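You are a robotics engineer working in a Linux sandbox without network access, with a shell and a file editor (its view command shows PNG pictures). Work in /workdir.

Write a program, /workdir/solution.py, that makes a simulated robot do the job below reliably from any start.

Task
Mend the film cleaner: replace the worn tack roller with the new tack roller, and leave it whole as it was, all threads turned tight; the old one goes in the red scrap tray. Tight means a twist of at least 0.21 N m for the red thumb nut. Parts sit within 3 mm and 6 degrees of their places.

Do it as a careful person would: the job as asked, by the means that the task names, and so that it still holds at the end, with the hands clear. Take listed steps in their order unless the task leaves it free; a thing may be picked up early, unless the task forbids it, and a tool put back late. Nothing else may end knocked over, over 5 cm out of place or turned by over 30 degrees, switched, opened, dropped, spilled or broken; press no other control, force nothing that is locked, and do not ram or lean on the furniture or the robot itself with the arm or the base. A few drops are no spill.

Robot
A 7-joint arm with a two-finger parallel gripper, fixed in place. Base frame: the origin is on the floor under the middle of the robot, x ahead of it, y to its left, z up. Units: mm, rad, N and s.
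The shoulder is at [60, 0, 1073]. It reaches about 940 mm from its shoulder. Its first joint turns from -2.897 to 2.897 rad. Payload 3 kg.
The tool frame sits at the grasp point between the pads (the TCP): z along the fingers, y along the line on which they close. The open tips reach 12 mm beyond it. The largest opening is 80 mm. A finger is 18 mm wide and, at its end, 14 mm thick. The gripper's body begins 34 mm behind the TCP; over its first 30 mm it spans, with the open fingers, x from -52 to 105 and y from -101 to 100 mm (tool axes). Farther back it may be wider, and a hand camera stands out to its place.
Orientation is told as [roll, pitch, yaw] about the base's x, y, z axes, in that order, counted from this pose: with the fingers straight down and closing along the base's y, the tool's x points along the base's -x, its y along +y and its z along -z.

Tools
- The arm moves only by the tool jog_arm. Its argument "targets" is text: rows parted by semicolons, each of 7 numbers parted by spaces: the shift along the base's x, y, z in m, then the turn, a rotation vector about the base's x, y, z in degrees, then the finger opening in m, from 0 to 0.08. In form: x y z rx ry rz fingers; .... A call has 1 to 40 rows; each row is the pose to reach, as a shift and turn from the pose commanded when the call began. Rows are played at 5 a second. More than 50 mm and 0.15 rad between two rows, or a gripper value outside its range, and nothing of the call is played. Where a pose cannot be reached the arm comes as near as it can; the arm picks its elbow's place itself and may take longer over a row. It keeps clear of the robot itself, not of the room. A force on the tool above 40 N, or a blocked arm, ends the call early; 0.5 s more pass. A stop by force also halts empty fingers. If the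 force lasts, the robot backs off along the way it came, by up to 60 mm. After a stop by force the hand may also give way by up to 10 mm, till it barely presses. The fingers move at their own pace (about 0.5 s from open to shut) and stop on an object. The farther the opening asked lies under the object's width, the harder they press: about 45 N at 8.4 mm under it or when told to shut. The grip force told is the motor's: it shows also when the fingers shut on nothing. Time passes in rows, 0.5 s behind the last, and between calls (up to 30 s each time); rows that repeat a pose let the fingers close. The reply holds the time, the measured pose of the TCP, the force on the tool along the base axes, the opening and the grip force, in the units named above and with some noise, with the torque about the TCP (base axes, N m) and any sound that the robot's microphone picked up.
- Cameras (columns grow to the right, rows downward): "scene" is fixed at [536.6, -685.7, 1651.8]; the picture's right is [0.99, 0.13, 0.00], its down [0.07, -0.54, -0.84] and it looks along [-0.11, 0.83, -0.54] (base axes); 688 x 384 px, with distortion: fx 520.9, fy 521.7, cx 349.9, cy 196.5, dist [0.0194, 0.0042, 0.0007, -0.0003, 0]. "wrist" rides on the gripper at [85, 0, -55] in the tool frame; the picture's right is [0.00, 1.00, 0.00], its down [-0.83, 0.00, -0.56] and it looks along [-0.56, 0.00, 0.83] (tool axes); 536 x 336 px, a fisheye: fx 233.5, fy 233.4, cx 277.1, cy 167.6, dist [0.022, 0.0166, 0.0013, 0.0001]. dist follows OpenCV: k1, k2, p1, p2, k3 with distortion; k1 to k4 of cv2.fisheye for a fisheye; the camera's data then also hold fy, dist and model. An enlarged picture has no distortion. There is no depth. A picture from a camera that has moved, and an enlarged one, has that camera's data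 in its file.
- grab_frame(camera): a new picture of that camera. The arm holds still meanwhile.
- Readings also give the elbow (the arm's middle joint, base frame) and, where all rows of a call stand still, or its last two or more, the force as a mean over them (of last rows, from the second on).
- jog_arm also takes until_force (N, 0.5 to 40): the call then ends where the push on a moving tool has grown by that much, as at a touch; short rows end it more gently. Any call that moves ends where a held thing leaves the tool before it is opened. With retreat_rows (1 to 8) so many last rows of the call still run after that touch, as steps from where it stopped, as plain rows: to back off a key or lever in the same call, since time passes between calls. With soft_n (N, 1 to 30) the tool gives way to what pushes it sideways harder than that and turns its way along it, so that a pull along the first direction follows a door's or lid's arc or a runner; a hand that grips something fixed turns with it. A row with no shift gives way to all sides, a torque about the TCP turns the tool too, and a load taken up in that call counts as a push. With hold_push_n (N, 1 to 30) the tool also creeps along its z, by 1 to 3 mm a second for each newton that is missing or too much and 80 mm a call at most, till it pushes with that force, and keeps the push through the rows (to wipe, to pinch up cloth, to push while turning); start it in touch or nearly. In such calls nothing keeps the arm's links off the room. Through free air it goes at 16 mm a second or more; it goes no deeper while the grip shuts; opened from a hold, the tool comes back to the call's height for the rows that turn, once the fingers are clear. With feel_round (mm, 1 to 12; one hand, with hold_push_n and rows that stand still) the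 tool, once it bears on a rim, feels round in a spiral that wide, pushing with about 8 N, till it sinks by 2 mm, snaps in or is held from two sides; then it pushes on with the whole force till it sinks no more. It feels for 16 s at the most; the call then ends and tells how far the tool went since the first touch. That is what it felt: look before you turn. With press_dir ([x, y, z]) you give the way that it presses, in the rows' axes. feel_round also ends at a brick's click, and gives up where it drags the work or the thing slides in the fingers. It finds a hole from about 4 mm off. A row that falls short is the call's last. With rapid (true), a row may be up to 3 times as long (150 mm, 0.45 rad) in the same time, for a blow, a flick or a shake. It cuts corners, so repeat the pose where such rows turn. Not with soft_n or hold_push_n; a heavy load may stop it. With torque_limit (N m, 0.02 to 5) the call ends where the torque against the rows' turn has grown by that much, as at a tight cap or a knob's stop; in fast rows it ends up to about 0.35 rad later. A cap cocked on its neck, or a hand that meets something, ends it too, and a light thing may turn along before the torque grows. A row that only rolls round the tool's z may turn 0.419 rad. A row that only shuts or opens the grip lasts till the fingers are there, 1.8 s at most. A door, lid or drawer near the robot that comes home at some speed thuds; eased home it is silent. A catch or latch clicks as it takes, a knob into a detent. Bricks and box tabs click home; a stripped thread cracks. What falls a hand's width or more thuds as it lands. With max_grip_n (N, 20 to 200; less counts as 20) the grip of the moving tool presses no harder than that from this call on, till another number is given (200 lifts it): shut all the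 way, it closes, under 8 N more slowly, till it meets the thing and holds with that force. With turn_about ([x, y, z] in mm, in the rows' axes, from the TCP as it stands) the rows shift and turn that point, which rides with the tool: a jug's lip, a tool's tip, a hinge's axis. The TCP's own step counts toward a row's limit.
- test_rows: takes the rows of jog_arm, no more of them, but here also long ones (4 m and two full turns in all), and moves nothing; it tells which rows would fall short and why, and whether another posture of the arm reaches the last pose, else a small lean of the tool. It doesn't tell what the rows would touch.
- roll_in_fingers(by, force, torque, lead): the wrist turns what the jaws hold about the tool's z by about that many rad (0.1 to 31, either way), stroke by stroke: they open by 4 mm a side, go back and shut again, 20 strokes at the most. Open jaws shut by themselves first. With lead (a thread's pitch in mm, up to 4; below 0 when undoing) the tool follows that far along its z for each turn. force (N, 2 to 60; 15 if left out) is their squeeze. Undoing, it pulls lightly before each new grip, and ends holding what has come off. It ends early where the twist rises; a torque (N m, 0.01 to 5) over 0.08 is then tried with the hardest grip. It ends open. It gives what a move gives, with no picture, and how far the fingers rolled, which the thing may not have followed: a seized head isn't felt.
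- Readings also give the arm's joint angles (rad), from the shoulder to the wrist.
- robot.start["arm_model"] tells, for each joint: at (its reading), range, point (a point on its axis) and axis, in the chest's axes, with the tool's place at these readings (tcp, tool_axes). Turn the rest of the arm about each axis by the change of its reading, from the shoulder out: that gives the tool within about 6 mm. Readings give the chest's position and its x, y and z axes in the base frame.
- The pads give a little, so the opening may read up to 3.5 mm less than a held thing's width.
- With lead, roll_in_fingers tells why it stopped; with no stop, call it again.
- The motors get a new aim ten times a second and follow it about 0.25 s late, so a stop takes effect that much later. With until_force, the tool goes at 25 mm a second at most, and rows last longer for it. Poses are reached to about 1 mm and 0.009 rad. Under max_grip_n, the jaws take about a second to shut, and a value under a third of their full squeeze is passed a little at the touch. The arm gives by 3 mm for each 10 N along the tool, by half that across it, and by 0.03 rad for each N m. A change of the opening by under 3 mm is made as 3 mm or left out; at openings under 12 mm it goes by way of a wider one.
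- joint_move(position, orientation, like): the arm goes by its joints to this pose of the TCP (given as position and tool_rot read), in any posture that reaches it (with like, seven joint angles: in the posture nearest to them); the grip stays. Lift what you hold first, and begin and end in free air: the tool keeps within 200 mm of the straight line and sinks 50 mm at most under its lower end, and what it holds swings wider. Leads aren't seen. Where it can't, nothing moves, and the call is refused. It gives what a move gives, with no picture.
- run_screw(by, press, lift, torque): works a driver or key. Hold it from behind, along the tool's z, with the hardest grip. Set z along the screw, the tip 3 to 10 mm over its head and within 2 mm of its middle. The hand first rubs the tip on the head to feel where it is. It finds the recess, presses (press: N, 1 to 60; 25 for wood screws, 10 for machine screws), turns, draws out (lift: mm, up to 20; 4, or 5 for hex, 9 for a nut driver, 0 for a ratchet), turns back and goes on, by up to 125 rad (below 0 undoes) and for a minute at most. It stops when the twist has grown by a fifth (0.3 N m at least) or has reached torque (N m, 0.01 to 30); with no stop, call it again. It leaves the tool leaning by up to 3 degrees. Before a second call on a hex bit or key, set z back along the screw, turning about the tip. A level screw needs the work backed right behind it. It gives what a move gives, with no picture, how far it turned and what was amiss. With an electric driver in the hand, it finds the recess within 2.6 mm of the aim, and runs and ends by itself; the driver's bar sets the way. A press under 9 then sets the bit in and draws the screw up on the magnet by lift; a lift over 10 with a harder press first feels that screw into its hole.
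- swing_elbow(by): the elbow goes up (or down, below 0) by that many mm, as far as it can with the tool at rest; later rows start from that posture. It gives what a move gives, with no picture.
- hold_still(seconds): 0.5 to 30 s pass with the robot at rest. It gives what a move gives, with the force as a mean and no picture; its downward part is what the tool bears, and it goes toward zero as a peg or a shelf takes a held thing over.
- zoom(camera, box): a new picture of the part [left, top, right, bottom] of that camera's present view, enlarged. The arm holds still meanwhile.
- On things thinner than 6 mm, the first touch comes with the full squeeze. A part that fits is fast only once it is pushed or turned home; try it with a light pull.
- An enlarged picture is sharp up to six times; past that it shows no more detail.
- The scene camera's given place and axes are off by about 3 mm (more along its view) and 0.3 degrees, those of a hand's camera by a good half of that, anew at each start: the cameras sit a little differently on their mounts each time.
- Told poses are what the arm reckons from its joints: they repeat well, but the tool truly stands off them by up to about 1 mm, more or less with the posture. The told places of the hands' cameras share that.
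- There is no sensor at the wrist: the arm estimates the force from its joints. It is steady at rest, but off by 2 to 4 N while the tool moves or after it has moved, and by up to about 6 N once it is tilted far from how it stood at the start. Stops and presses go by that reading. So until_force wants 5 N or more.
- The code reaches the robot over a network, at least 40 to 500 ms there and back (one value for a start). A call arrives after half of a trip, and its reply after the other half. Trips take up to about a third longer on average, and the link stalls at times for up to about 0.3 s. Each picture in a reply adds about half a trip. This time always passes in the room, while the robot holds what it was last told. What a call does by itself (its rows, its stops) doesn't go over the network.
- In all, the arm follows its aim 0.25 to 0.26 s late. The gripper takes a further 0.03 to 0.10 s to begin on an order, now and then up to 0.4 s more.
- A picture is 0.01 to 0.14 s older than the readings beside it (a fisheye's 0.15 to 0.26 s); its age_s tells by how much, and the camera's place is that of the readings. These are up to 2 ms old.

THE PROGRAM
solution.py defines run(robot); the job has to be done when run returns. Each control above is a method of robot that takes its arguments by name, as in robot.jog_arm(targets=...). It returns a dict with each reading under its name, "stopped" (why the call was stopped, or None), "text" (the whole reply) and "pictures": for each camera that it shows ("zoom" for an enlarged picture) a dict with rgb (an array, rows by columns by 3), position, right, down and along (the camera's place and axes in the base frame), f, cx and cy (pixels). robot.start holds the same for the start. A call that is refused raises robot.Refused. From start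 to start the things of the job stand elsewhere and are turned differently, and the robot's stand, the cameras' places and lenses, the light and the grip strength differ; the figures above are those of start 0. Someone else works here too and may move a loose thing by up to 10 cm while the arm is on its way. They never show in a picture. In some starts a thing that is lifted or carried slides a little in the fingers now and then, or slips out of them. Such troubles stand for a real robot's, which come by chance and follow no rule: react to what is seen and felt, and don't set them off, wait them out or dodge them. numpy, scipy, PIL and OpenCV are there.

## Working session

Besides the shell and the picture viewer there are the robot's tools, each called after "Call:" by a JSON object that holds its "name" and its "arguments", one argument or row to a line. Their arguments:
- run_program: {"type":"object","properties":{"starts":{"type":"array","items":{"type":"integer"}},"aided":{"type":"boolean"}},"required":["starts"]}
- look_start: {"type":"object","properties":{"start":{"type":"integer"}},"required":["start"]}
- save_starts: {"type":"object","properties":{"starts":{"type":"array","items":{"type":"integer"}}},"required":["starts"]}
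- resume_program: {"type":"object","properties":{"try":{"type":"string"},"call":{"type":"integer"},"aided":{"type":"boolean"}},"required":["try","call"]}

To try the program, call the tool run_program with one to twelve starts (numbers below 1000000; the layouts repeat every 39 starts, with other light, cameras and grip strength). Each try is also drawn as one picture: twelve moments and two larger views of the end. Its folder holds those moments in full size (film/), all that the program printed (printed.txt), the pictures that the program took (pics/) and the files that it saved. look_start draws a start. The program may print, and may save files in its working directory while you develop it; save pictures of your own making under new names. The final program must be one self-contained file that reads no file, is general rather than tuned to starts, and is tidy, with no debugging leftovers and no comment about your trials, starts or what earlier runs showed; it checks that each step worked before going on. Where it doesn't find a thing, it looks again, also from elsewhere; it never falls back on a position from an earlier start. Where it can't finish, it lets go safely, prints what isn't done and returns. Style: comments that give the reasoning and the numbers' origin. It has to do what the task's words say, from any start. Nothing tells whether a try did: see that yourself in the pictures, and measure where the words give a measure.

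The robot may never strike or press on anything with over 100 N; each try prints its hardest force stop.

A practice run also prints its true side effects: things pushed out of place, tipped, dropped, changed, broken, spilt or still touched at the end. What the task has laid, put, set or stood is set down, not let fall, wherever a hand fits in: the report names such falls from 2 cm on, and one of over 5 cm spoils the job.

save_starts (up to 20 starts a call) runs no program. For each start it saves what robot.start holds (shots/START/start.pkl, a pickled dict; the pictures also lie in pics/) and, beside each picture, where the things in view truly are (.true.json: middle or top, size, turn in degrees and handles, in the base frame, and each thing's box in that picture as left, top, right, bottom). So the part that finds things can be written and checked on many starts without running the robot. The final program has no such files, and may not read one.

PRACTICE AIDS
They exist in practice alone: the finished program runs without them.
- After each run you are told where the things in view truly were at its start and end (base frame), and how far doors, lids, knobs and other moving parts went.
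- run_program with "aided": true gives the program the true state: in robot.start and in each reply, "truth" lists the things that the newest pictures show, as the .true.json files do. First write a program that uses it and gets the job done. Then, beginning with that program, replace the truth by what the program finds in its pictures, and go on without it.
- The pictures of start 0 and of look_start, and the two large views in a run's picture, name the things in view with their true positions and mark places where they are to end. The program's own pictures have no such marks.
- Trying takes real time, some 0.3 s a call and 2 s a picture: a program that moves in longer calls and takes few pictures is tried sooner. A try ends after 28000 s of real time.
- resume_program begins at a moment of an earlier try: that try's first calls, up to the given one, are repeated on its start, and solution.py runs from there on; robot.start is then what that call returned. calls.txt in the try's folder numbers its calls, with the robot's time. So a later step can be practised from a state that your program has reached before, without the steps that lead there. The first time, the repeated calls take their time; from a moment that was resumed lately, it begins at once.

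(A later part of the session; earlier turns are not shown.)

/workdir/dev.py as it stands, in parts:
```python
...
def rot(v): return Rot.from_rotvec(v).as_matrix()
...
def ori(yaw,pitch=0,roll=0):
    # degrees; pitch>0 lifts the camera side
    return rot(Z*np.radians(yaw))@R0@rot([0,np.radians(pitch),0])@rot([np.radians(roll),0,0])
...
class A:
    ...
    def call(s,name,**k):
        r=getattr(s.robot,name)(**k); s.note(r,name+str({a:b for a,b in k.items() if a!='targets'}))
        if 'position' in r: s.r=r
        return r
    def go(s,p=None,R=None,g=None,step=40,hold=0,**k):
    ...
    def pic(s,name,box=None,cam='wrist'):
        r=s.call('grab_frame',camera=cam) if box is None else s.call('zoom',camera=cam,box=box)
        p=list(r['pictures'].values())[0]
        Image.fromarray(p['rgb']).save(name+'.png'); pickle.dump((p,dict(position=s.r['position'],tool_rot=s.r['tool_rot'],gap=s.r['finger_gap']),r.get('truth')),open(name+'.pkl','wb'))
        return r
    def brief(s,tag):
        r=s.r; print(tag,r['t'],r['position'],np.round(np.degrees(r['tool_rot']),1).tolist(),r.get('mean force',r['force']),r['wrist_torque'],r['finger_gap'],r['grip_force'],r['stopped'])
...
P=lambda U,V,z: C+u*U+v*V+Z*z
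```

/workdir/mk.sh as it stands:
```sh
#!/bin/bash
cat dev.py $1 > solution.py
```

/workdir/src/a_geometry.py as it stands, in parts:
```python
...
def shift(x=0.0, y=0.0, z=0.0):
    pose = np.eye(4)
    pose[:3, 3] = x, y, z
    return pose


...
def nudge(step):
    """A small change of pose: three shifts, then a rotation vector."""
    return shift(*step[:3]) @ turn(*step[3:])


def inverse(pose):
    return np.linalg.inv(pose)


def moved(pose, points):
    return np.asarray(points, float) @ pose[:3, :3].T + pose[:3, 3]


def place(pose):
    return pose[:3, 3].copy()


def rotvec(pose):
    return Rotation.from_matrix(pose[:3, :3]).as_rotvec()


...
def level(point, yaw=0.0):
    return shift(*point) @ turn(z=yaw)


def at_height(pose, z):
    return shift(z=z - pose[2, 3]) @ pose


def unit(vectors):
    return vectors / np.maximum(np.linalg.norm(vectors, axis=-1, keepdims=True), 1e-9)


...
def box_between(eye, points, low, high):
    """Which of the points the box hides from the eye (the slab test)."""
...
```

View /workdir/pics/m.png

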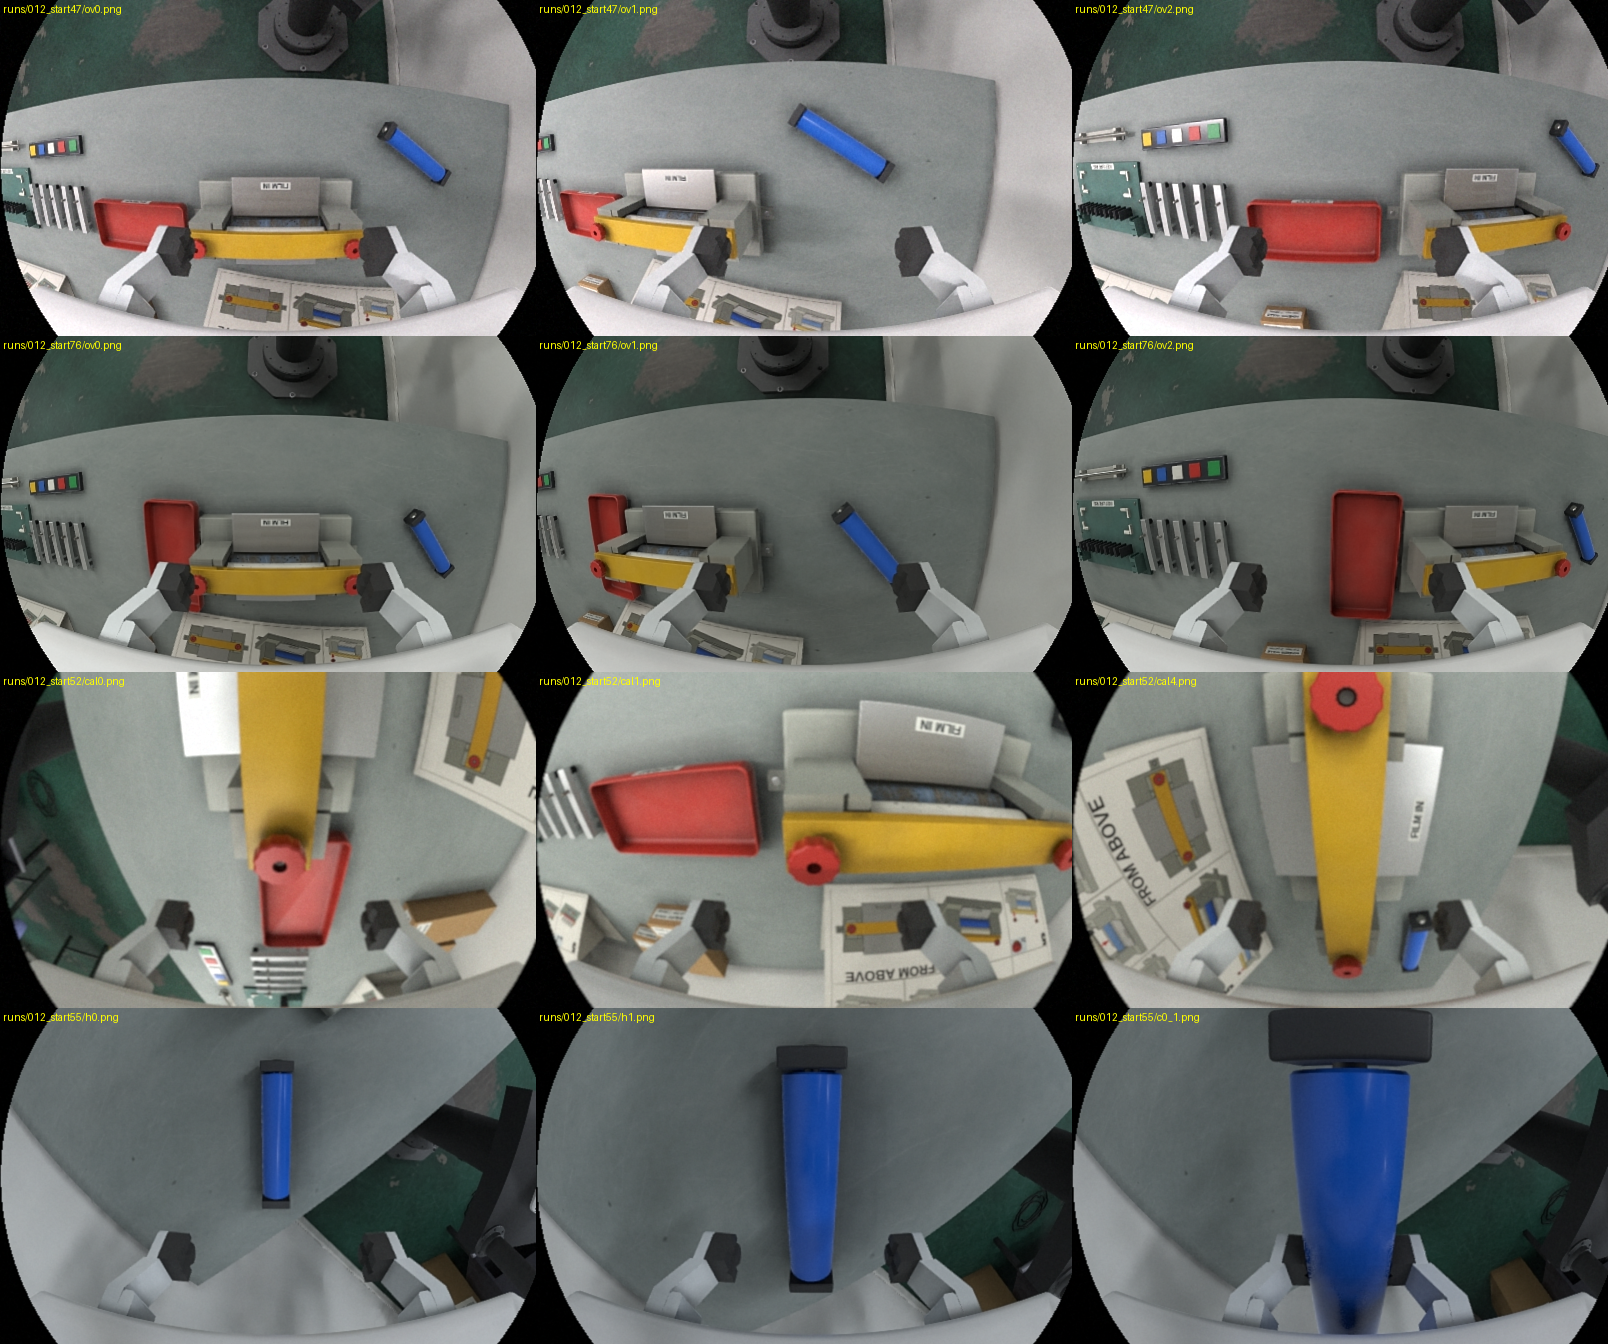

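View /workdir/pics/m2.png

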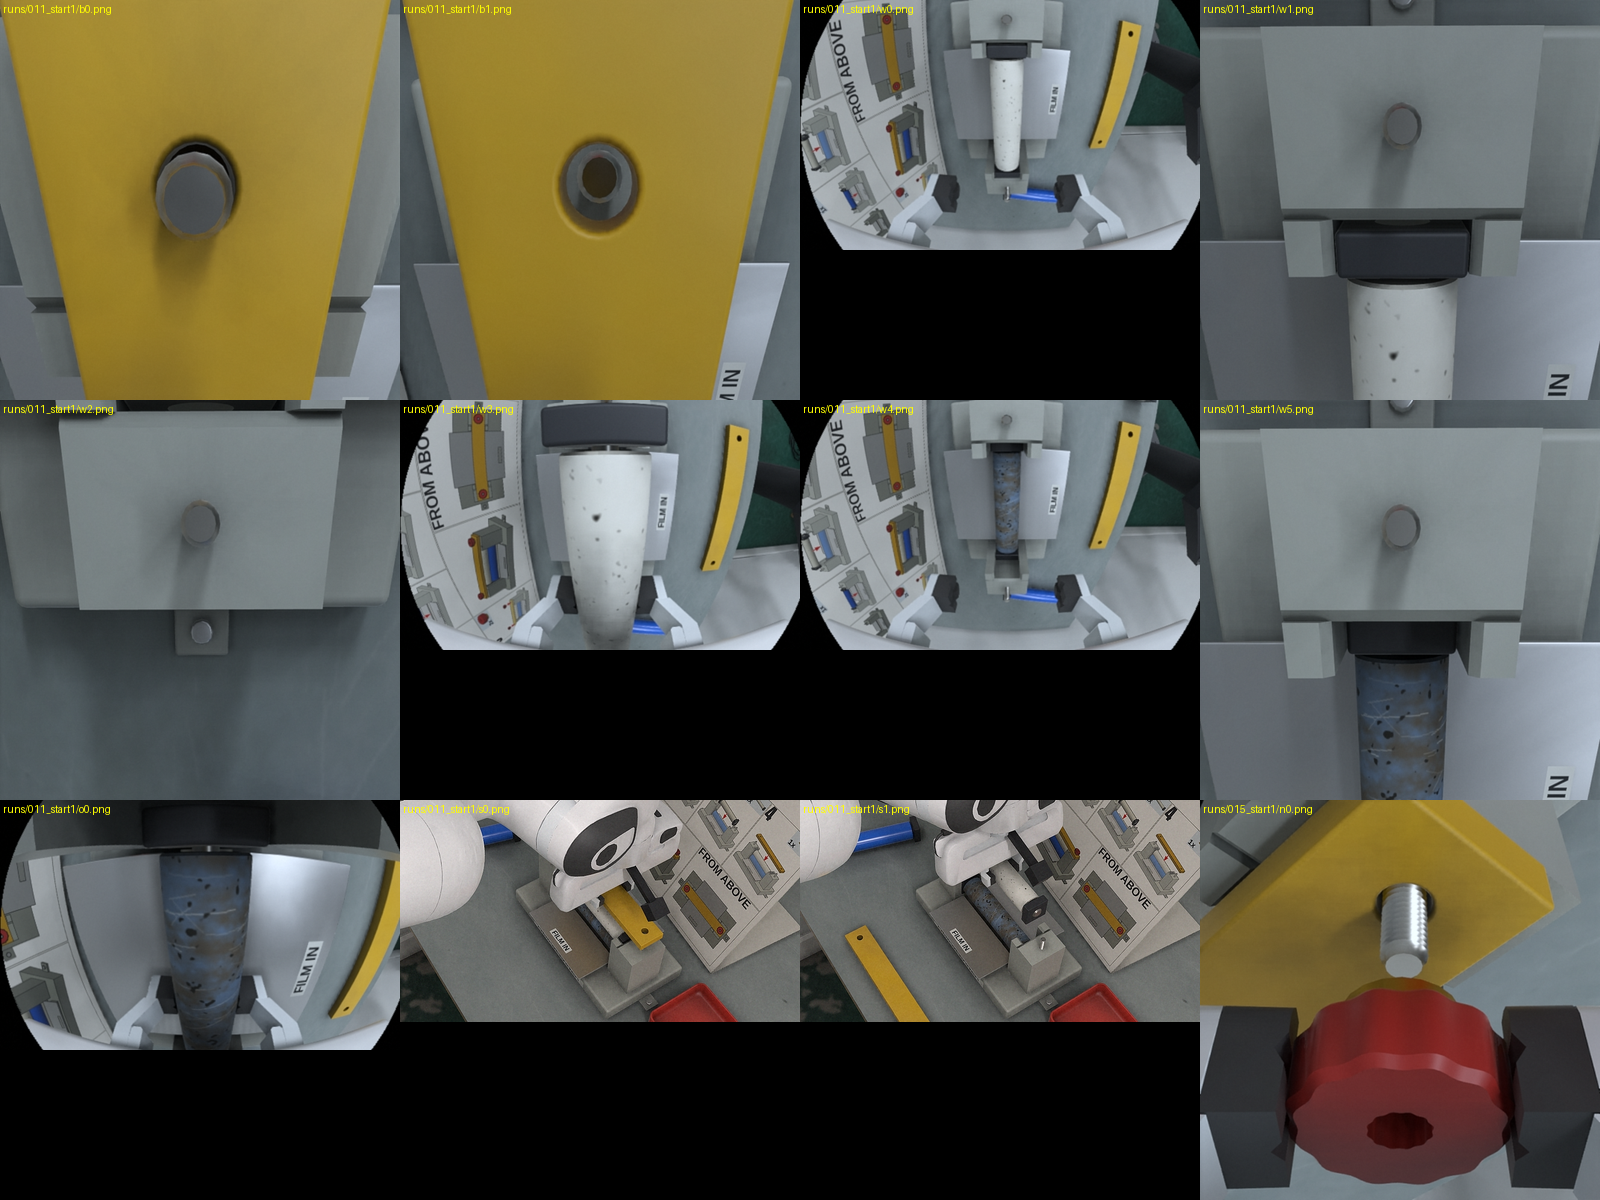

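```bash
cd /workdir && python - <<'EOF'
import pickle,numpy as np
d=pickle.load(open('shots/0/start.pkl','rb'))
print([k for k in d]); 
for c,p in d['pictures'].items(): print(c,{k:(v if k!='rgb' else v.shape) for k,v in p.items()})
print(d['arm_model'])
p,_,_=pickle.load(open('runs/011_start1/b0.pkl','rb')) if True else None
print({k:(v if k!='rgb' else v.shape) for k,v in p.items()})
EOF
grep -h -B2 -A12 "out of reach" runs/*/log.txt | head -30 | cut -c1-400; grep -h "^stopped\|^sound\|heard" runs/*/log.txt | sed 's/row [0-9]*/row N/' | sort | uniq -c | sort -rn | head -20 | cut -c1-300
```

```text
['stopped', 'text', 't', 'position', 'tool_rot', 'force', 'wrist_torque', 'finger_gap', 'grip_force', 'joint angles', 'elbow', 'chest position', 'chest axes', 'pictures', 'arm_model']
scene {'position': array([ 536.6, -685.7, 1651.8]), 'right': array([0.9921, 0.1251, 0.    ]), 'down': array([ 0.0676, -0.5362, -0.8414]), 'along': array([-0.1053,  0.8348, -0.5404]), 'f': 520.9, 'cx': 349.9, 'cy': 196.5, 'fy': 521.7, 'dist': array([ 0.0194,  0.0042,  0.0007, -0.0003,  0.    ]), 'model': 'radial', 'age_s': 0.028, 'rgb': (384, 688, 3)}
wrist {'position': array([ -71.6,  375.2, 1146.4]), 'right': array([1.5e-03, 1.0e+00, 1.0e-04]), 'down': array([ 0.8267, -0.0013,  0.5625]), 'along': array([ 5.625e-01, -8.000e-04, -8.267e-01]), 'f': 233.5, 'cx': 277.1, 'cy': 167.6, 'fy': 233.4, 'dist': array([0.022 , 0.0166, 0.0013, 0.0001]), 'model': 'fisheye', 'age_s': 0.2, 'rgb': (336, 536, 3)}
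{'at': [1.14494, -0.62169, 0.4859, 2.54364, 0.29828, 1.17932, 1.43379], 'range': [[-2.86234, 2.86234], [-1.72788, 1.72788], [-2.86234, 2.86234], [0.10472, 3.03687], [-2.86234, 2.86234], [-0.57596, 3.12414], [-3.64774, 2.07694]], 'point': [[60.0, 0.0, 0.0], [60.0, 0.0, 0.0], [-16.0, -167.6, 256.9], [-26.6, -97.7, 299.4], [2.1, 287.0, 225.6], [2.1, 287.0, 225.6], [14.1, 374.1, 118.5]], 'axis': [[0.0, 0.0, 1.0], [-0.9107, 0.4131, 0.0], [-0.2406, -0.5304, 0.8129], [-0.9621, 0.0196, -0.272], [0.1266, 0.9155, -0.3819], [-0.9906, 0.1368, -0.0004], [0.0003, -0.0004, -1.0]], 'slides': [False, False, False, False, False, False, False], 'tcp': [14.2, 374.1, 18.5], 'tool_axes': [[-1.0, 0.0003, -0.0003], [0.0003, 1.0, -0.0004], [0.0003, -0.0004, -1.0]]}
{'position': array([621. , 481.6, 924.8]), 'right': array([-0.7062, -0.708 , -0.0015]), 'down': array([-0.5847,  0.582 ,  0.5652]), 'along': array([-0.3993,  0.4   , -0.8249]), 'f': 490.4, 'cx': 268.2, 'cy': 543.1, 'age_s': 0.235, 'rgb': (536, 536, 3)}
joint angles: [-0.035, 1.532, 1.676, 1.248, -1.571, 1.681, -3.641]
elbow: [377.9, 71.2, 1094.0]
out of reach, approached as far as the arm can: row 6 (row 6: joint 7 at its end (1 is at the shoulder); short by 3.0 mm and 0.157 rad)
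joints allow a turn about the tool's z of: [5.585, 0.0]
chest position: [0.1, -0.0, 1073.1]
chest axes: [[1.0, -0.0002, 0.0], [0.0002, 1.0, 0.0], [0.0, 0.0, 1.0]]
   {'name': 'new tack roller', 'centre': [279.0, 711.0, 758.0], 'size': [182.0, 36.0, 36.0], 'yaw': -150.0, 'tilt': 0, 'foot_top_z': [740.0, 776.0]}
   {'name': 'white adhesive roll', 'centre': [541.0, 562.0, 837.0], 'size': [182.0, 36.0, 36.0], 'yaw': -45.0, 'tilt': 0, 'foot_top_z': [819.0, 855.0]}
   {'name': 'yellow bridge bar', 'centre': [541.0, 562.0, 862.0], 'size': [260.0, 40.0, 12.0], 'yaw': -45.0, 'tilt': 0, 'foot_top_z': [856.0, 868.0]}
   {'name': 'red thumb nut', 'centre': [462.0, 641.0, 877.0], 'size': [30.0, 30.0, 17.0], 'yaw': -45.0, 'tilt': 0, 'foot_top_z': [868.0, 885.0]}
   {'name': 'red thumb nut', 'centre': [621.0, 482.0, 929.0], 'size': [30.0, 30.0, 17.0], 'yaw': 5.0, 'tilt': 1, 'foot_top_z': [920.0, 938.0]}
   {'name': 'worn tack roller', 'centre': [541.0, 562.0, 801.0], 'size': [182.0, 36.0, 36.0], 'yaw': -45.0, 'tilt': 0, 'foot_top_z': [783.0, 819.0]}
   {'name': 'red scrap tray', 'top': [767.0, 378.0, 744.0], 'size': [220.0, 100.0], 'yaw': -45.0}
   {'name': 'red scrap tray', 'centre': [767.0, 378.0, 755.0], 'size': [230.0, 110.0, 30.0], 'yaw': -45.0, 'tilt': 0, 'foot_top_z': [740.0, 770.0]}
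   {'name': 'leaflet', 'centre': [678.0, 752.0, 873.0], 'size': [420.0, 193.0, 265.0], 'yaw': -50.0, 'tilt': 0, 'foot_top_z': [740.0, 1005.0]}
--
joint angles: [-0.035, 1.532, 1.676, 1.248, -1.571, 1.681, -3.639]
elbow: [377.9, 71.2, 1094.0]
out of reach, approached as far as the arm can: row 1 (row 1: joint 7 at its end (1 is at the shoulder); short by 12.0 mm and 0.122 rad)
joints allow a turn about the tool's z of: [5.585, 0.0]
chest position: [0.1, 0.1, 1073.1]
chest axes: [[1.0, 0.0, 0.0], [0.0, 1.0, 0.0], [0.0, 0.0, 1.0]]
   {'name': 'new tack roller', 'centre': [279.0, 711.0, 758.0], 'size': [182.0, 36.0, 36.0], 'yaw': -150.0, 'tilt': 0, 'foot_top_z': [740.0, 776.0]}
   {'name': 'white adhesive roll', 'centre': [541.0, 562.0, 837.0], 'size': [182.0, 36.0, 36.0], 'yaw': -45.0, 'tilt': 0, 'foot_top_z': [819.0, 855.0]}
   {'name': 'yellow bridge bar', 'centre': [541.0, 562.0, 862.0], 'size': [260.0, 40.0, 12.0], 'yaw': -45.0, 'tilt': 0, 'foot_top_z': [856.0, 868.0]}
   {'name': 'red thumb nut', 'centre': [462.0, 641.0, 877.0], 'size': [30.0, 30.0, 17.0], 'yaw': -45.0, 'tilt': 0, 'foot_top_z': [868.0, 885.0]}
   {'name': 'red thumb nut', 'centre': [621.0, 482.0, 929.0], 'size': [30.0, 30.0, 17.0], 'yaw': 5.0, 'tilt': 1, 'foot_top_z': [920.0, 938.0]}
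   {'name': 'worn tack roller', 'centre': [541.0, 562.0, 801.0], 'size': [182.0, 36.0, 36.0], 'yaw': -45.0, 'tilt': 0, 'foot_top_z': [783.0, 819.0]}
   {'name': 'red scrap tray', 'top': [767.0, 378.0, 744.0], 'size': [220.0, 100.0], 'yaw': -45.0}
   {'name': 'red scrap tray', 'centre': [767.0, 378.0, 755.0], 'size': [230.0, 110.0, 30.0], 'yaw': -45.0, 'tilt': 0, 'foot_top_z': [740.0, 770.0]}
     61 stopped in row N: the force on the tool changed by as much as was asked; the commanded pose now lies on the row's line, as far along as the tool got
      5 stopped in row N: the force on the tool passed its limit at 48 N (the readings are from after the stop); the commanded pose is now the measured one
      4 stopped in row N: the force on the tool passed its limit at 40 N (the readings are from after the stop); the commanded pose is now the measured one
      3 stopped in row N: the force on the tool passed its limit at 51 N (the readings are from after the stop); the commanded pose is now the measured one
      2 stopped: it has come off its thread and is still held
      2 stopped in row N: the force on the tool passed its limit at 52 N (the readings are from after the stop); the commanded pose is now the measured one
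      2 stopped in row N: the force on the tool passed its limit at 47 N (the readings are from after the stop); the commanded pose is now the measured one
      2 stopped in row N: the force on the tool passed its limit at 46 N (the readings are from after the stop); the commanded pose is now the measured one
      2 stopped in row N: the force on the tool passed its limit at 43 N (the readings are from after the stop); the commanded pose is now the measured one
      1 stopped: the twist at the wrist rose to the torque asked for
      1 stopped in row N: the force on the tool passed its limit at 66 N (the readings are from after the stop); the commanded pose is now the measured one
      1 stopped in row N: the force on the tool passed its limit at 64 N (the readings are from after the stop); the commanded pose is now the measured one
      1 stopped in row N: the force on the tool passed its limit at 62 N (the readings are from after the stop); the commanded pose is now the measured one
      1 stopped in row N: the force on the tool passed its limit at 59 N (the readings are from after the stop); the commanded pose is now the measured one
      1 stopped in row N: the force on the tool passed its limit at 55 N (the readings are from after the stop); the commanded pose is now the measured one
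      1 stopped in row N: the force on the tool passed its limit at 54 N (the readings are from after the stop); the commanded pose is now the measured one
      1 stopped in row N: the force on the tool passed its limit at 50 N (the readings are from after the stop); the commanded pose is now the measured one
      1 stopped in row N: the force on the tool passed its limit at 45 N (the readings are from after the stop); the commanded pose is now the measured one
      1 stopped in row N: the force on the tool passed its limit at 44 N (the readings are from after the stop); the commanded pose is now the measured one
      1 stopped in row N: the force on the tool passed its limit at 42 N (the readings are from after the stop); the commanded pose is now the measured one
```

```bash
cd /workdir && cat > src/b_parts.py <<'EOF'
# ======================================================================================
# The parts. Sizes are measured from pictures of them. Each part's frame lies in its
# middle, x along its length, z up.
# ======================================================================================


class Solid:
    """A convex piece of a part, with the hue that sets it off. A hole is a flat disc."""

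    def __init__(self, corners, hue, hole=False):
        self.corners, self.hue, self.hole = corners, hue, hole
        self.low, self.high = corners.min(axis=0), corners.max(axis=0)


def slab(middle, half, rounding):
    """Corners of a box whose edges are rounded."""
    signs = np.array(list(itertools.product((-1, 1), repeat=3)))
    arc = unit(np.array(list(itertools.product((0, 1), repeat=3))[1:], float))
    return middle + (signs[:, None] * (np.subtract(half, rounding) + rounding * arc)).reshape(-1, 3)


def lathe(*rings):
    """Corners of a round body about z, from pairs of radius and height."""
    a = np.linspace(0, 2 * np.pi, 48, endpoint=False)
    return np.vstack([np.c_[r * np.cos(a), r * np.sin(a), np.full(48, z)] for r, z in rings])


def roller_solids(hue, r=17.0, half=75.0, bx=83.0, bt=6.0, bw=18.0, rd=1.5):
    drum = Solid(lathe((r, -half), (r, half))[:, ::-1], hue)
    return [drum] + [Solid(slab((x, 0, 0), (bt, bw, bw), rd), "dark") for x in (-bx, bx)]


def nut_solids(x=0.0, z=0.0, r=14.7, low=-3.0, top=8.5, ch=1.0, hole=4.4):
    head = lathe((r - ch, low), (r, low + ch), (r, top - ch), (r - ch, top))
    return [Solid(head + (x, 0, z), "red"), Solid(lathe((hole, top)) + (x, 0, z), "any", True)]


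def bar_solids(z=0.0, holes=(-112, 112), hl=130, hw=20, rd=1.0, hole=4.8, hz=5.0):
    return [Solid(slab((0, 0, z), (hl, hw, 6), rd), "yellow")] + [
        Solid(lathe((hole, hz)) + (x, 0, z), "yellow", True) for x in holes]
EOF
cat > src/c_vision.py <<'EOF'
# ======================================================================================
# Seeing
# ======================================================================================

# The hand camera's told place on the tool.
MOUNT = np.array([[0, -0.8269, -0.5624, 85], [1, 0, 0, 0], [0, -0.5624, 0.8269, -55], [0, 0, 0, 1.0]])
# Mixes of red, green and blue that are higher on a part than beside it. They are linear,
# so blur does not shift an edge. Red is weighted to be 0 on the yellow bar.
HUES = {"red": (1, -1.3, 0), "yellow": (0, 1, -1), "blue": (-1, 0, 1), "dark": (-0.5, -0.5, -0.5)}


def hand_screens(gap):
    """Boxes (tool frame) around the fingers and the body, which hide things from the camera."""
    y = gap / 2 + 0.5
    boxes = [((-24, -105, -113), (24, 105, -33))]
    for near, far, z0, z1 in ((y, y + 17, -10, 14), (y + 3, y + 29, -40, -8)):
        boxes += [((-13, near, z0), (13, far, z1)), ((-13, -far, z0), (13, -near, z1))]
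    return boxes


def white_level(picture):
    """What white looks like to a camera: the brightest third of a room is walls and robot."""
    pixels = picture["rgb"].reshape(-1, 3).astype(float)
    light = pixels.min(axis=1)
    return np.median(pixels[light >= np.percentile(light, 70)], axis=0) + 1


class View:
    """A picture with its camera, and the boxes that hide things in it."""

    def __init__(self, picture, white, fix=np.eye(4), gap=None):
        self.picture = picture
        self.colour = (picture["rgb"] / white).astype(np.float32)
        axes = np.array([picture[name] for name in ("right", "down", "along")]).T
        self.told = shift(*picture["position"])
        self.told[:3, :3] = Rotation.from_matrix(axes).as_matrix()
        self.pose = self.told @ fix
        self.tool = self.told @ inverse(MOUNT)
        self.screens = [] if gap is None else [(self.tool, *box) for box in hand_screens(gap)]

    def project(self, points):
        """Pixels of points, by OpenCV's lens models; -1 where they are not in the picture."""
        p = self.picture
        x, y, z = np.moveaxis(moved(inverse(self.pose), points), -1, 0)
        if p.get("model") == "fisheye":
            across = np.hypot(x, y) + 1e-9
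            angle = np.arctan2(across, z)
            scale = angle * np.polyval([*p["dist"][::-1], 1], angle ** 2) / across
            x, y, good = x * scale, y * scale, angle < 62 * DEG  # beyond that it is black
        else:
            x, y = x / np.maximum(z, 1), y / np.maximum(z, 1)
            k1, k2, p1, p2, k3 = p.get("dist", np.zeros(5))
            r2 = np.minimum(x * x + y * y, 9)
            scale, good = np.polyval([k3, k2, k1, 1], r2), (z > 1) & (r2 < 9)
            x, y = (x * scale + 2 * p1 * x * y + p2 * (r2 + 2 * x * x),
                    y * scale + 2 * p2 * x * y + p1 * (r2 + 2 * y * y))
        pixels = np.stack([p["f"] * x + p["cx"], p.get("fy", p["f"]) * y + p["cy"]], axis=-1)
        good &= ((pixels >= 0) & (pixels <= np.subtract(self.colour.shape[1::-1], 1))).all(axis=-1)
        return np.where(good[..., None], pixels, -1).astype(np.float32)

    def sample(self, grid):
        """Colours at a grid of points, and which of them are in plain sight."""
        pixels = self.project(grid)
        seen = pixels[..., 0] >= 0
        for pose, low, high in self.screens:
            back = inverse(pose)
            seen &= ~box_between(moved(back, place(self.pose)), moved(back, grid), low, high)
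        return cv2.remap(self.colour, pixels, None, cv2.INTER_LINEAR), seen


def outline(solid, eye, count=72):
    """Points along a solid's outline as seen from the eye, with the way along it and outward."""
    middle = (solid.low + solid.high) / 2
    rays = unit(solid.corners - eye)
    ahead = unit(unit(rays[np.argmax(solid.corners[:, 0])] + rays[np.argmin(solid.corners[:, 0])])
                 + unit(middle - eye))
    flat = rays @ np.linalg.svd(ahead[None])[2][1:].T / np.maximum(rays @ ahead, 0.02)[:, None]
    ring = solid.corners[ConvexHull(flat, qhull_options="QJ").vertices]
    sides = np.roll(ring, -1, axis=0) - ring
    # Spacing by the root of the length gives a long part's short ends their say.
    weights = np.linalg.norm(sides, axis=1)
    weights = np.where(weights > 40, np.sqrt(weights * 40), weights)
    ends = np.cumsum(weights)
    at = (np.arange(count) + 0.5) / count * ends[-1]
    i = np.searchsorted(ends, at)
    points = ring[i] + sides[i] * (1 - (ends[i] - at) / weights[i])[:, None]
    outward = unit(np.cross(sides[i], points - eye))
    outward *= np.sign(np.sum(outward * (points - middle), axis=1))[:, None]
    return points, unit(sides[i]), outward


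def find_edges(view, solids, pose, reach):
    """Looks for each solid's outline up to `reach` mm (3 px at least) beside where it is expected.

    For each solid: how many outline points are in sight, those where an edge was found, the
    planes through the camera in which these edges lie, and the width of a pixel there.
    """
    eye = moved(inverse(pose), place(view.pose))
    steps = np.linspace(-1, 1, 41)
    found = []
    for solid in solids:
        points, along, outward = outline(solid, eye)
        pixel = np.linalg.norm(points - eye, axis=1) / view.picture["f"]
        span = np.maximum(reach, 3 * pixel)
        colour, seen = view.sample(moved(pose, points[:, None] + outward[:, None] * np.outer(span, steps)[..., None]))
        seen = seen[:, 14:27].all(axis=1) & (seen | True).all(axis=1), seen
        clear, seen = seen
        for other in solids:
            if other is not solid and not other.hole:
                clear &= ~box_between(eye, points, other.low + 1.2, other.high - 1.2)
        blur = max(1.0, 0.8 * np.median(pixel / span) * 20)
        slope = ndimage.gaussian_filter1d(colour, blur, axis=1, order=1, mode="nearest") * blur * 2.5
        if solid.hue == "any":
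            fall = np.linalg.norm(slope, axis=-1)
        else:
            fall = slope @ HUES[solid.hue] * (1 if solid.hole else -1)
        fall *= ndimage.minimum_filter1d(seen, 2 * int(2 * blur) + 1, axis=1)
        best = np.argmax(fall * np.exp(-steps ** 2), axis=1).clip(1, 39)
        a, b, c = (fall[np.arange(len(best)), best + k] for k in (-1, 0, 1))
        good = clear & (b >= np.maximum(a, c)) & (b > 0.035) & (np.minimum(a, c) > 0)
        offset = span * (steps[best] + 0.025 * (a - c) / np.minimum(a - 2 * b + c, -1e-9))
        normals = unit(np.cross(along, points + outward * offset[:, None] - eye))
        normals = normals @ (inverse(view.pose) @ pose)[:3, :3].T
        found.append((clear.sum(), points[good], normals[good], pixel[good]))
    return found


def fit(views, solids, pose, spread, reaches=(8, 4, 2, 1.2), mount_spread=None):
    """Moves a part's pose until its outline lies on the edges in the pictures.

    `spread` is how far each of the six freedoms (the part's axes) may be off. With
    `mount_spread` the camera's seat on the hand is fitted too. Gives the pose, the share of
    the outline that was found (of the worst solid), and the correction to the mount.
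    """
    spread = np.r_[spread, np.zeros(6) if mount_spread is None else mount_spread]
    free = spread > 0
    cameras = [view.pose for view in views]

    def state(values):
        step = np.zeros(12)
        step[free] = values * spread[free]
        return pose @ nudge(step[:6]), nudge(step[6:])

    def misses(values, edges):
        part, fix = state(values)
        return [[np.sum(moved(inverse(camera @ fix) @ part, points) * normals, axis=1) / np.hypot(0.2, 0.35 * pixel)
                 for _, points, normals, pixel in found] for camera, found in zip(cameras, edges)]

    values = np.zeros(free.sum())
    for reach in reaches:
        part, fix = state(values)
        for view, camera in zip(views, cameras):
            view.pose = camera @ fix
        edges = [find_edges(view, solids, part, reach) for view in views]
        # Neighbouring points err alike, so a point counts for a third against the spread.
        values = least_squares(lambda v: np.concatenate([*itertools.chain(*misses(v, edges)), v, v, v]),
                               values, loss="cauchy", f_scale=max(1.0, reach), diff_step=None, max_nfev=20).x
    for view, camera in zip(views, cameras):
        view.pose = camera
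    hits = np.sum([[np.sum(np.abs(m) < 3) for m in row] for row in misses(values, edges)], axis=0)
    tried = np.sum([[f[0] for f in found] for found in edges], axis=0)
    shares = [h / n for h, n, solid in zip(hits, tried, solids) if n >= 16 and not solid.hole]
    part, fix = state(values)
    return part, min(shares, default=0.0), fix
EOF
cat > tv.py <<'EOF'
import pickle,glob,time,sys
for f in ('a_geometry','b_parts','c_vision'): exec(open(f'src/{f}.py').read())
np.set_printoptions(precision=2,suppress=True,linewidth=200)
def load(d,n,white=None,fix=np.eye(4)):
    p,r,t=pickle.load(open(f'{d}/{n}.pkl','rb'))
    if white is None: white=white_level(pickle.load(open(f'{d}/ov0.pkl','rb'))[0])
    v=View(p,white,fix,r['gap']); v.truth=t; v.r=r; return v
def tpose(t,name,k=0):
    x=[a for a in t if a['name'].startswith(name) and 'centre' in a]
    return level(x[k]['centre'],x[k]['yaw']*DEG) if len(x)>k else None
def draw(v,solids,pose,s=2):
    im=cv2.resize(v.picture['rgb'],None,fx=s,fy=s,interpolation=cv2.INTER_CUBIC); eye=moved(inverse(pose),place(v.pose))
    for so in solids:
        for q in v.project(moved(pose,outline(so,eye)[0])):
            if q[0]>=0: cv2.circle(im,tuple(np.round(((q+.5)*s-.5)*16).astype(int)),14,(0,255,0),-1,cv2.LINE_AA,4)
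    return im
def sheet(ims,cols,out='pics/v.png',w=None):
    if w: ims=[cv2.resize(i,(w,int(w*i.shape[0]/i.shape[1])),interpolation=cv2.INTER_AREA) for i in ims]
    h=max(i.shape[0] for i in ims); w=max(i.shape[1] for i in ims); W=np.zeros((h*((len(ims)+cols-1)//cols),w*cols,3),np.uint8)
    for k,i in enumerate(ims): W[h*(k//cols):h*(k//cols)+i.shape[0],w*(k%cols):w*(k%cols)+i.shape[1]]=i
    cv2.imwrite(out,W[...,::-1])
EOF
cat > t1.py <<'EOF'
exec(open('tv.py').read())
S=nut_solids(-112,136.5)+nut_solids(112,136.5)+bar_solids(122,())
ims=[]
for s in (47,52,55,57,64,69,71,76):
    d=f'runs/012_start{s}'; V=[load(d,f'cal{k}') for k in range(9)]
    T=at_height(tpose(V[0].truth,'yellow'),740); t0=time.time()
    M,sh,fix=fit(V,S,T@nudge([2,-2,2,0,0,.01]),(10,10,10,0,0,.05),mount_spread=(2,2,2,.004,.004,.004))
    e=inverse(T)@M; print(s,place(e),rotvec(e)[2]/DEG,round(sh,2),MOUNT[:3,:3]@place(fix),MOUNT[:3,:3]@rotvec(fix)/DEG,round(time.time()-t0,1))
    for v in V:
        v.pose=v.told@fix
        m,sh,_=fit([v],S,M,(3,3,0,0,0,0),(2,1.2)); print(place(inverse(M)@m)[:2],end='')
    print()
    if s==47: ims=[draw(v,S,M) for v in V[:4]]
sheet(ims,2,w=800)
EOF
python t1.py
```

```text
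47 [0.68 1.07 1.4 ] -0.022427987134446728 0.23 [-1.02  0.03 -2.24] [-0.05  0.32 -0.13] 0.5
[-0.23 -0.03][-0.19  0.06][0.08 0.  ][ 0.11 -0.1 ][-0.02  0.04][ 0.24 -0.01][0.08 0.03][-0.03  0.09][-0.36 -0.13]
52 [0.84 1.13 2.02] 0.06297301159701445 0.18 [-1.39 -0.26  1.24] [ 0.07 -0.04 -0.33] 0.5
[-0.19  0.01][ 0.08 -0.  ][0.12 0.08][ 0.04 -0.02][-0.11 -0.01][0.14 0.08][ 0.06 -0.08][-0.08 -0.03][0.   0.02]
55 [-1.52 -0.08  1.15] -0.11718801597157333 0.24 [-1.13  0.76 -1.91] [ 0.19  0.07 -0.18] 0.6
[-0.2  -0.06][-0.1  0. ][0.02 0.08][-0.04 -0.08][ 0.2  -0.04][0.13 0.04][0.09 0.13][-0.08 -0.04][-0.16 -0.03]
57 [-0.24 -0.77  0.35] 0.002891994172626244 0.23 [-2.43  1.53  1.91] [-0.13  0.01  0.07] 0.5
[ 0.07 -0.04][ 0.06 -0.18][-0.07  0.05][0.05 0.03][0.06 0.01][-0.06 -0.02][0.04 0.  ][-0.11  0.02][0.1  0.01]
64 [-1.07 -0.76 -0.42] -0.06066699833896127 0.19 [-1.   -1.23 -1.72] [0.07 0.26 0.16] 0.5
[-0.07 -0.04][0.12 0.05][0.15 0.03][-0.06 -0.03][ 0.18 -0.05][-0.1   0.09][-0.01  0.04][-0.05 -0.08][-0.08  0.03]
69 [-1.72  0.6   0.26] 0.08876441097863558 0.26 [0.92 0.78 1.  ] [ 0.22 -0.15 -0.16] 0.5
[0.01 0.04][-0.16 -0.04][0.16 0.09][-0.15  0.05][0.08 0.03][-0.03 -0.04][-0.   -0.04][ 0.08 -0.02][-0.23 -0.05]
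71 [-0.34 -1.15  1.05] -0.05130923503330407 0.28 [-1.46 -1.16  0.85] [ 0.03 -0.18 -0.01] 0.5
[-0.08 -0.01][-0.06  0.11][0.05 0.01][-0.07 -0.03][0.09 0.01][ 0.17 -0.01][0.1  0.16][-0.04 -0.02][-0.12 -0.07]
76 [0.56 1.08 0.33] -0.04413955550282734 0.24 [ 0.6   1.02 -0.98] [-0.06 -0.04 -0.01] 0.6
[ 0.23 -0.02][0.06 0.04][ 0.1  -0.01][-0.02  0.05][ 0.11 -0.01][ 0.15 -0.03][0.02 0.04][ 0.12 -0.  ][-0.33 -0.03]
```

View /workdir/pics/v.png

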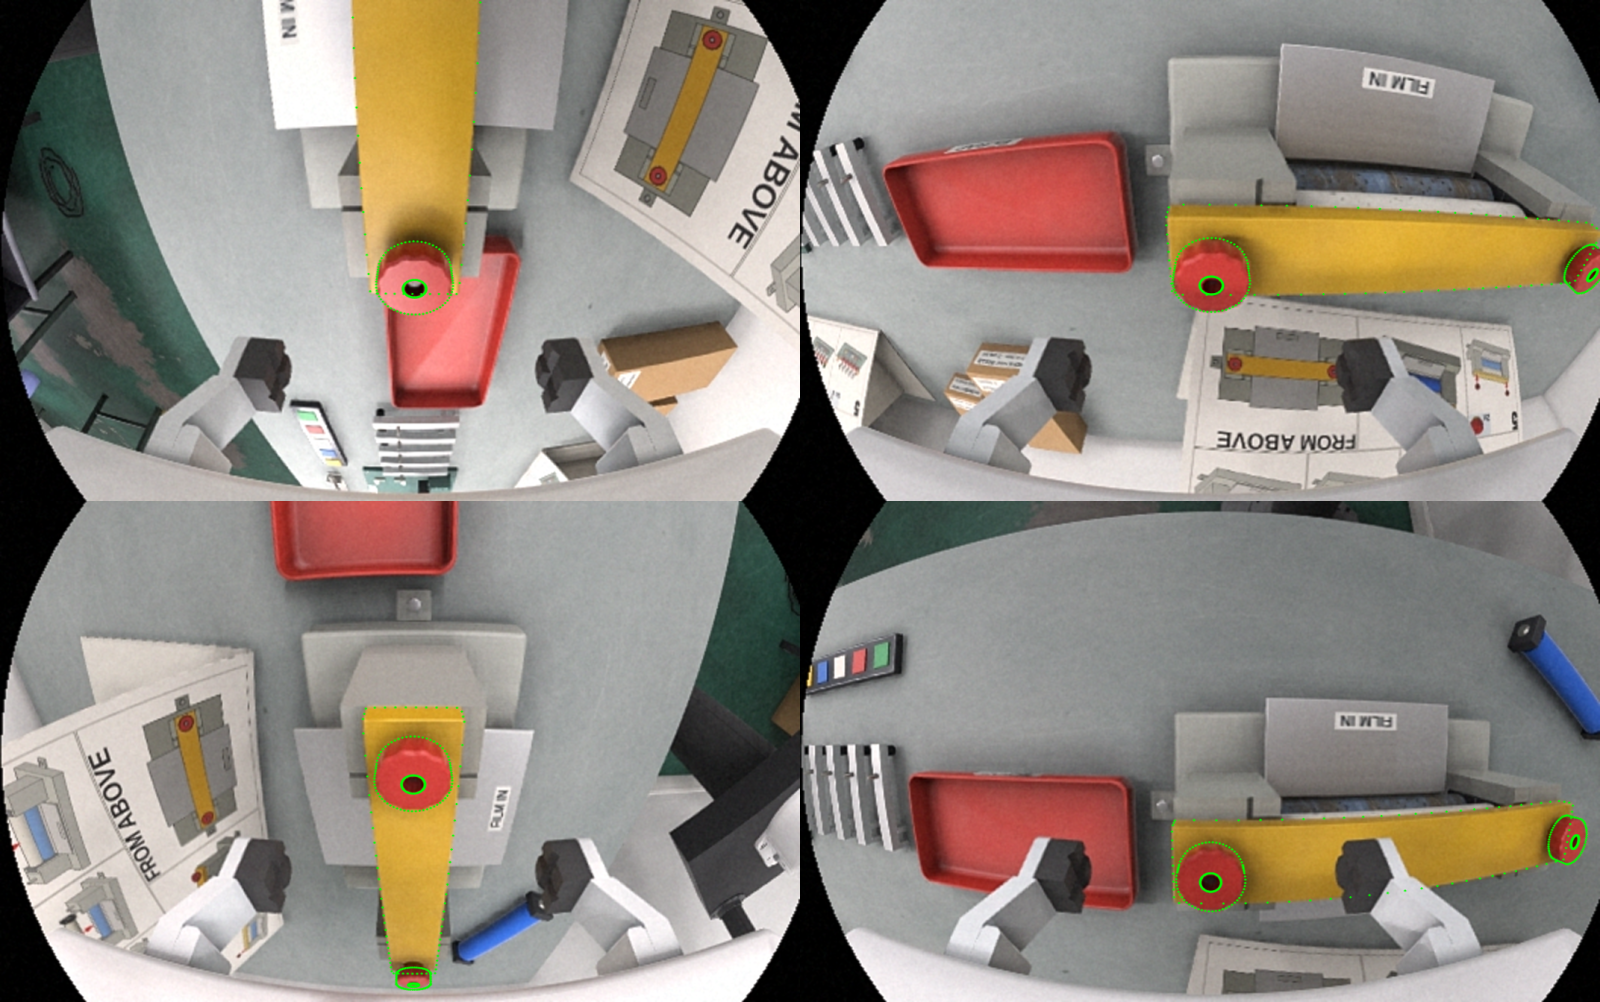

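```bash
cd /workdir && cat > e12.py <<'EOF'
def run(robot):
    a=A(robot); t0=time.time()
    def T(n,r=None):
        x=[t for t in (r or a.r)['truth'] if t['name']==n]; return x[0] if x else None
    b=T('yellow bridge bar'); nw=T('new tack roller')
    C=np.array([*b['centre'][:2],0.]); y=b['yaw']; u=rot(Z*np.radians(y))[:,0]; v=np.cross(Z,u); P=lambda U,V,z: C+u*U+v*V+Z*z
    def still(): a.call('hold_still',seconds=0.6)
    def zoom(name,X,half):
        Rm=a.R; c=a.p+Rm@[85,0,-55]; ax=Rm@np.array([[0,-0.8269,-0.5624],[1,0,0],[0,-0.5624,0.8269]]); d=ax.T@(X-c)
        th=np.arctan2(np.hypot(*d[:2]),d[2]); q=d[:2]/np.hypot(*d[:2])*th*(1+.022*th*th)*233.5+[277,167.6]; h=int(max(45,half/np.linalg.norm(d)*233))
        l=int(np.clip(q[0]-h,0,536-2*h)); t=int(np.clip(q[1]-h,0,336-2*h)); a.pic(name,[l,t,l+2*h,t+2*h])
    for k,U in enumerate((0,-250,250)):
        a.go(P(U,-80,1060),ori(y+90,15),hold=1); still(); a.pic(f'ov{k}')
    k=0
    for U,V,z,yy,pp in ((112,0,915,0,0),(112,0,915,90,0),(112,0,915,180,0),(112,-20,930,90,30),(112,40,915,90,-15),(30,0,915,180,0),(-112,0,915,180,0),(-112,0,915,90,0),(-112,0,915,0,0),(-30,0,915,0,0)):
        a.go(P(U,V,z),ori(y+yy,pp),hold=1); still(); a.pic(f'cal{k}'); zoom(f'z{k}',P(112*np.sign(U),0,878),26); k+=1
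    N=np.array(nw['centre']); ny=nw['yaw']; az=np.degrees(np.arctan2(N[1],N[0]-60)); ny=az+45+(ny-az-45+90)%180-90
    d=rot(Z*np.radians(ny))[:,0]; e=np.cross(Z,d)
    a.go(N+Z*200,ori(ny,10),hold=1); still(); a.pic('h0')
    for k,(dy,pp,z) in enumerate(((0,10,60),(40,10,70),(-40,10,70),(70,0,70))):
        a.go(N+Z*z,ori(ny+dy,pp),hold=1); still(); a.pic(f'r{k}'); zoom(f'rz{k}',N-d*80,35)
    a.go(N+Z*60,ori(ny,10),g=70,hold=1); a.go(N+Z*5); a.go(N,step=3); a.go(g=0,hold=2); still(); a.pic('c0'); zoom('cz0',N-d*80+Z*15,22)
    a.go(N+Z*100,hold=1); still(); a.pic('c1'); zoom('cz1',N-d*80+Z*115,22)
    a.go(N+Z*12); a.go(N-Z*3,step=1,until_force=6); a.brief('down'); a.go(g=60,hold=2); a.go(N+Z*150)
EOF
./mk.sh e12.py; python ortho.py | tr '|' '\n' | grep -v '^$' | awk '{printf "%s:(%s,%s)y%s r%s S(%s,%s)  ", $1,$4,$5,$7,$9,$12,$13}'
```

```text
0:(-396,-67)y65 r728 S(57,-637)  1:(-290,-79)y75 r743 S(57,-737)  2:(-273,7)y97 r837 S(107,-738)  3:(-306,61)y175 r787 S(57,-637)  4:(-205,-94)y136 r614 S(-42,-687)  5:(-219,159)y103 r861 S(14,-670)  6:(-343,0)y150 r796 S(57,-688)  7:(-366,82)y58 r855 S(7,-687)  8:(-277,-122)y148 r547 S(-92,-637)  9:(-318,124)y69 r828 S(7,-637)  10:(-221,-38)y109 r706 S(57,-688)  11:(-255,-103)y28 r706 S(57,-737)  12:(-303,67)y55 r815 S(107,-637)  13:(-287,-127)y5 r615 S(57,-637)  14:(-354,72)y119 r820 S(57,-637)  15:(-247,-21)y136 r733 S(57,-688)  16:(-282,-142)y48 r661 S(207,-587)  17:(-233,113)y16 r774 S(-42,-637)  18:(-299,9)y122 r738 S(57,-637)  19:(-289,-14)y86 r781 S(107,-687)  20:(-251,-31)y136 r688 S(-42,-687)  21:(-268,5)y158 r745 S(7,-687)  22:(-329,92)y132 r756 S(114,-520)  23:(-166,136)y174 r710 S(-85,-570)  24:(-300,-60)y99 r791 S(107,-738)  25:(-271,-87)y86 r640 S(57,-637)  26:(-282,202)y61 r752 S(-142,-537)  27:(-261,8)y148 r811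 S(57,-737)  28:(-277,-103)y71 r561 S(7,-587)  29:(-316,51)y98 r787 S(-42,-687)  30:(-311,-44)y117 r673 S(7,-637)  31:(-203,-35)y80 r710 S(-92,-737)  32:(-283,-57)y101 r699 S(107,-637)  33:(-264,1)y4 r676 S(-42,-637)  34:(-299,-48)y52 r731 S(57,-688)  35:(-284,-4)y67 r742 S(7,-687)  36:(-258,155)y115 r873 S(107,-637)  37:(-334,-6)y131 r708 S(-85,-670)  38:(-217,-126)y103 r692 S(107,-738)  :(,)y r S(,)  
```

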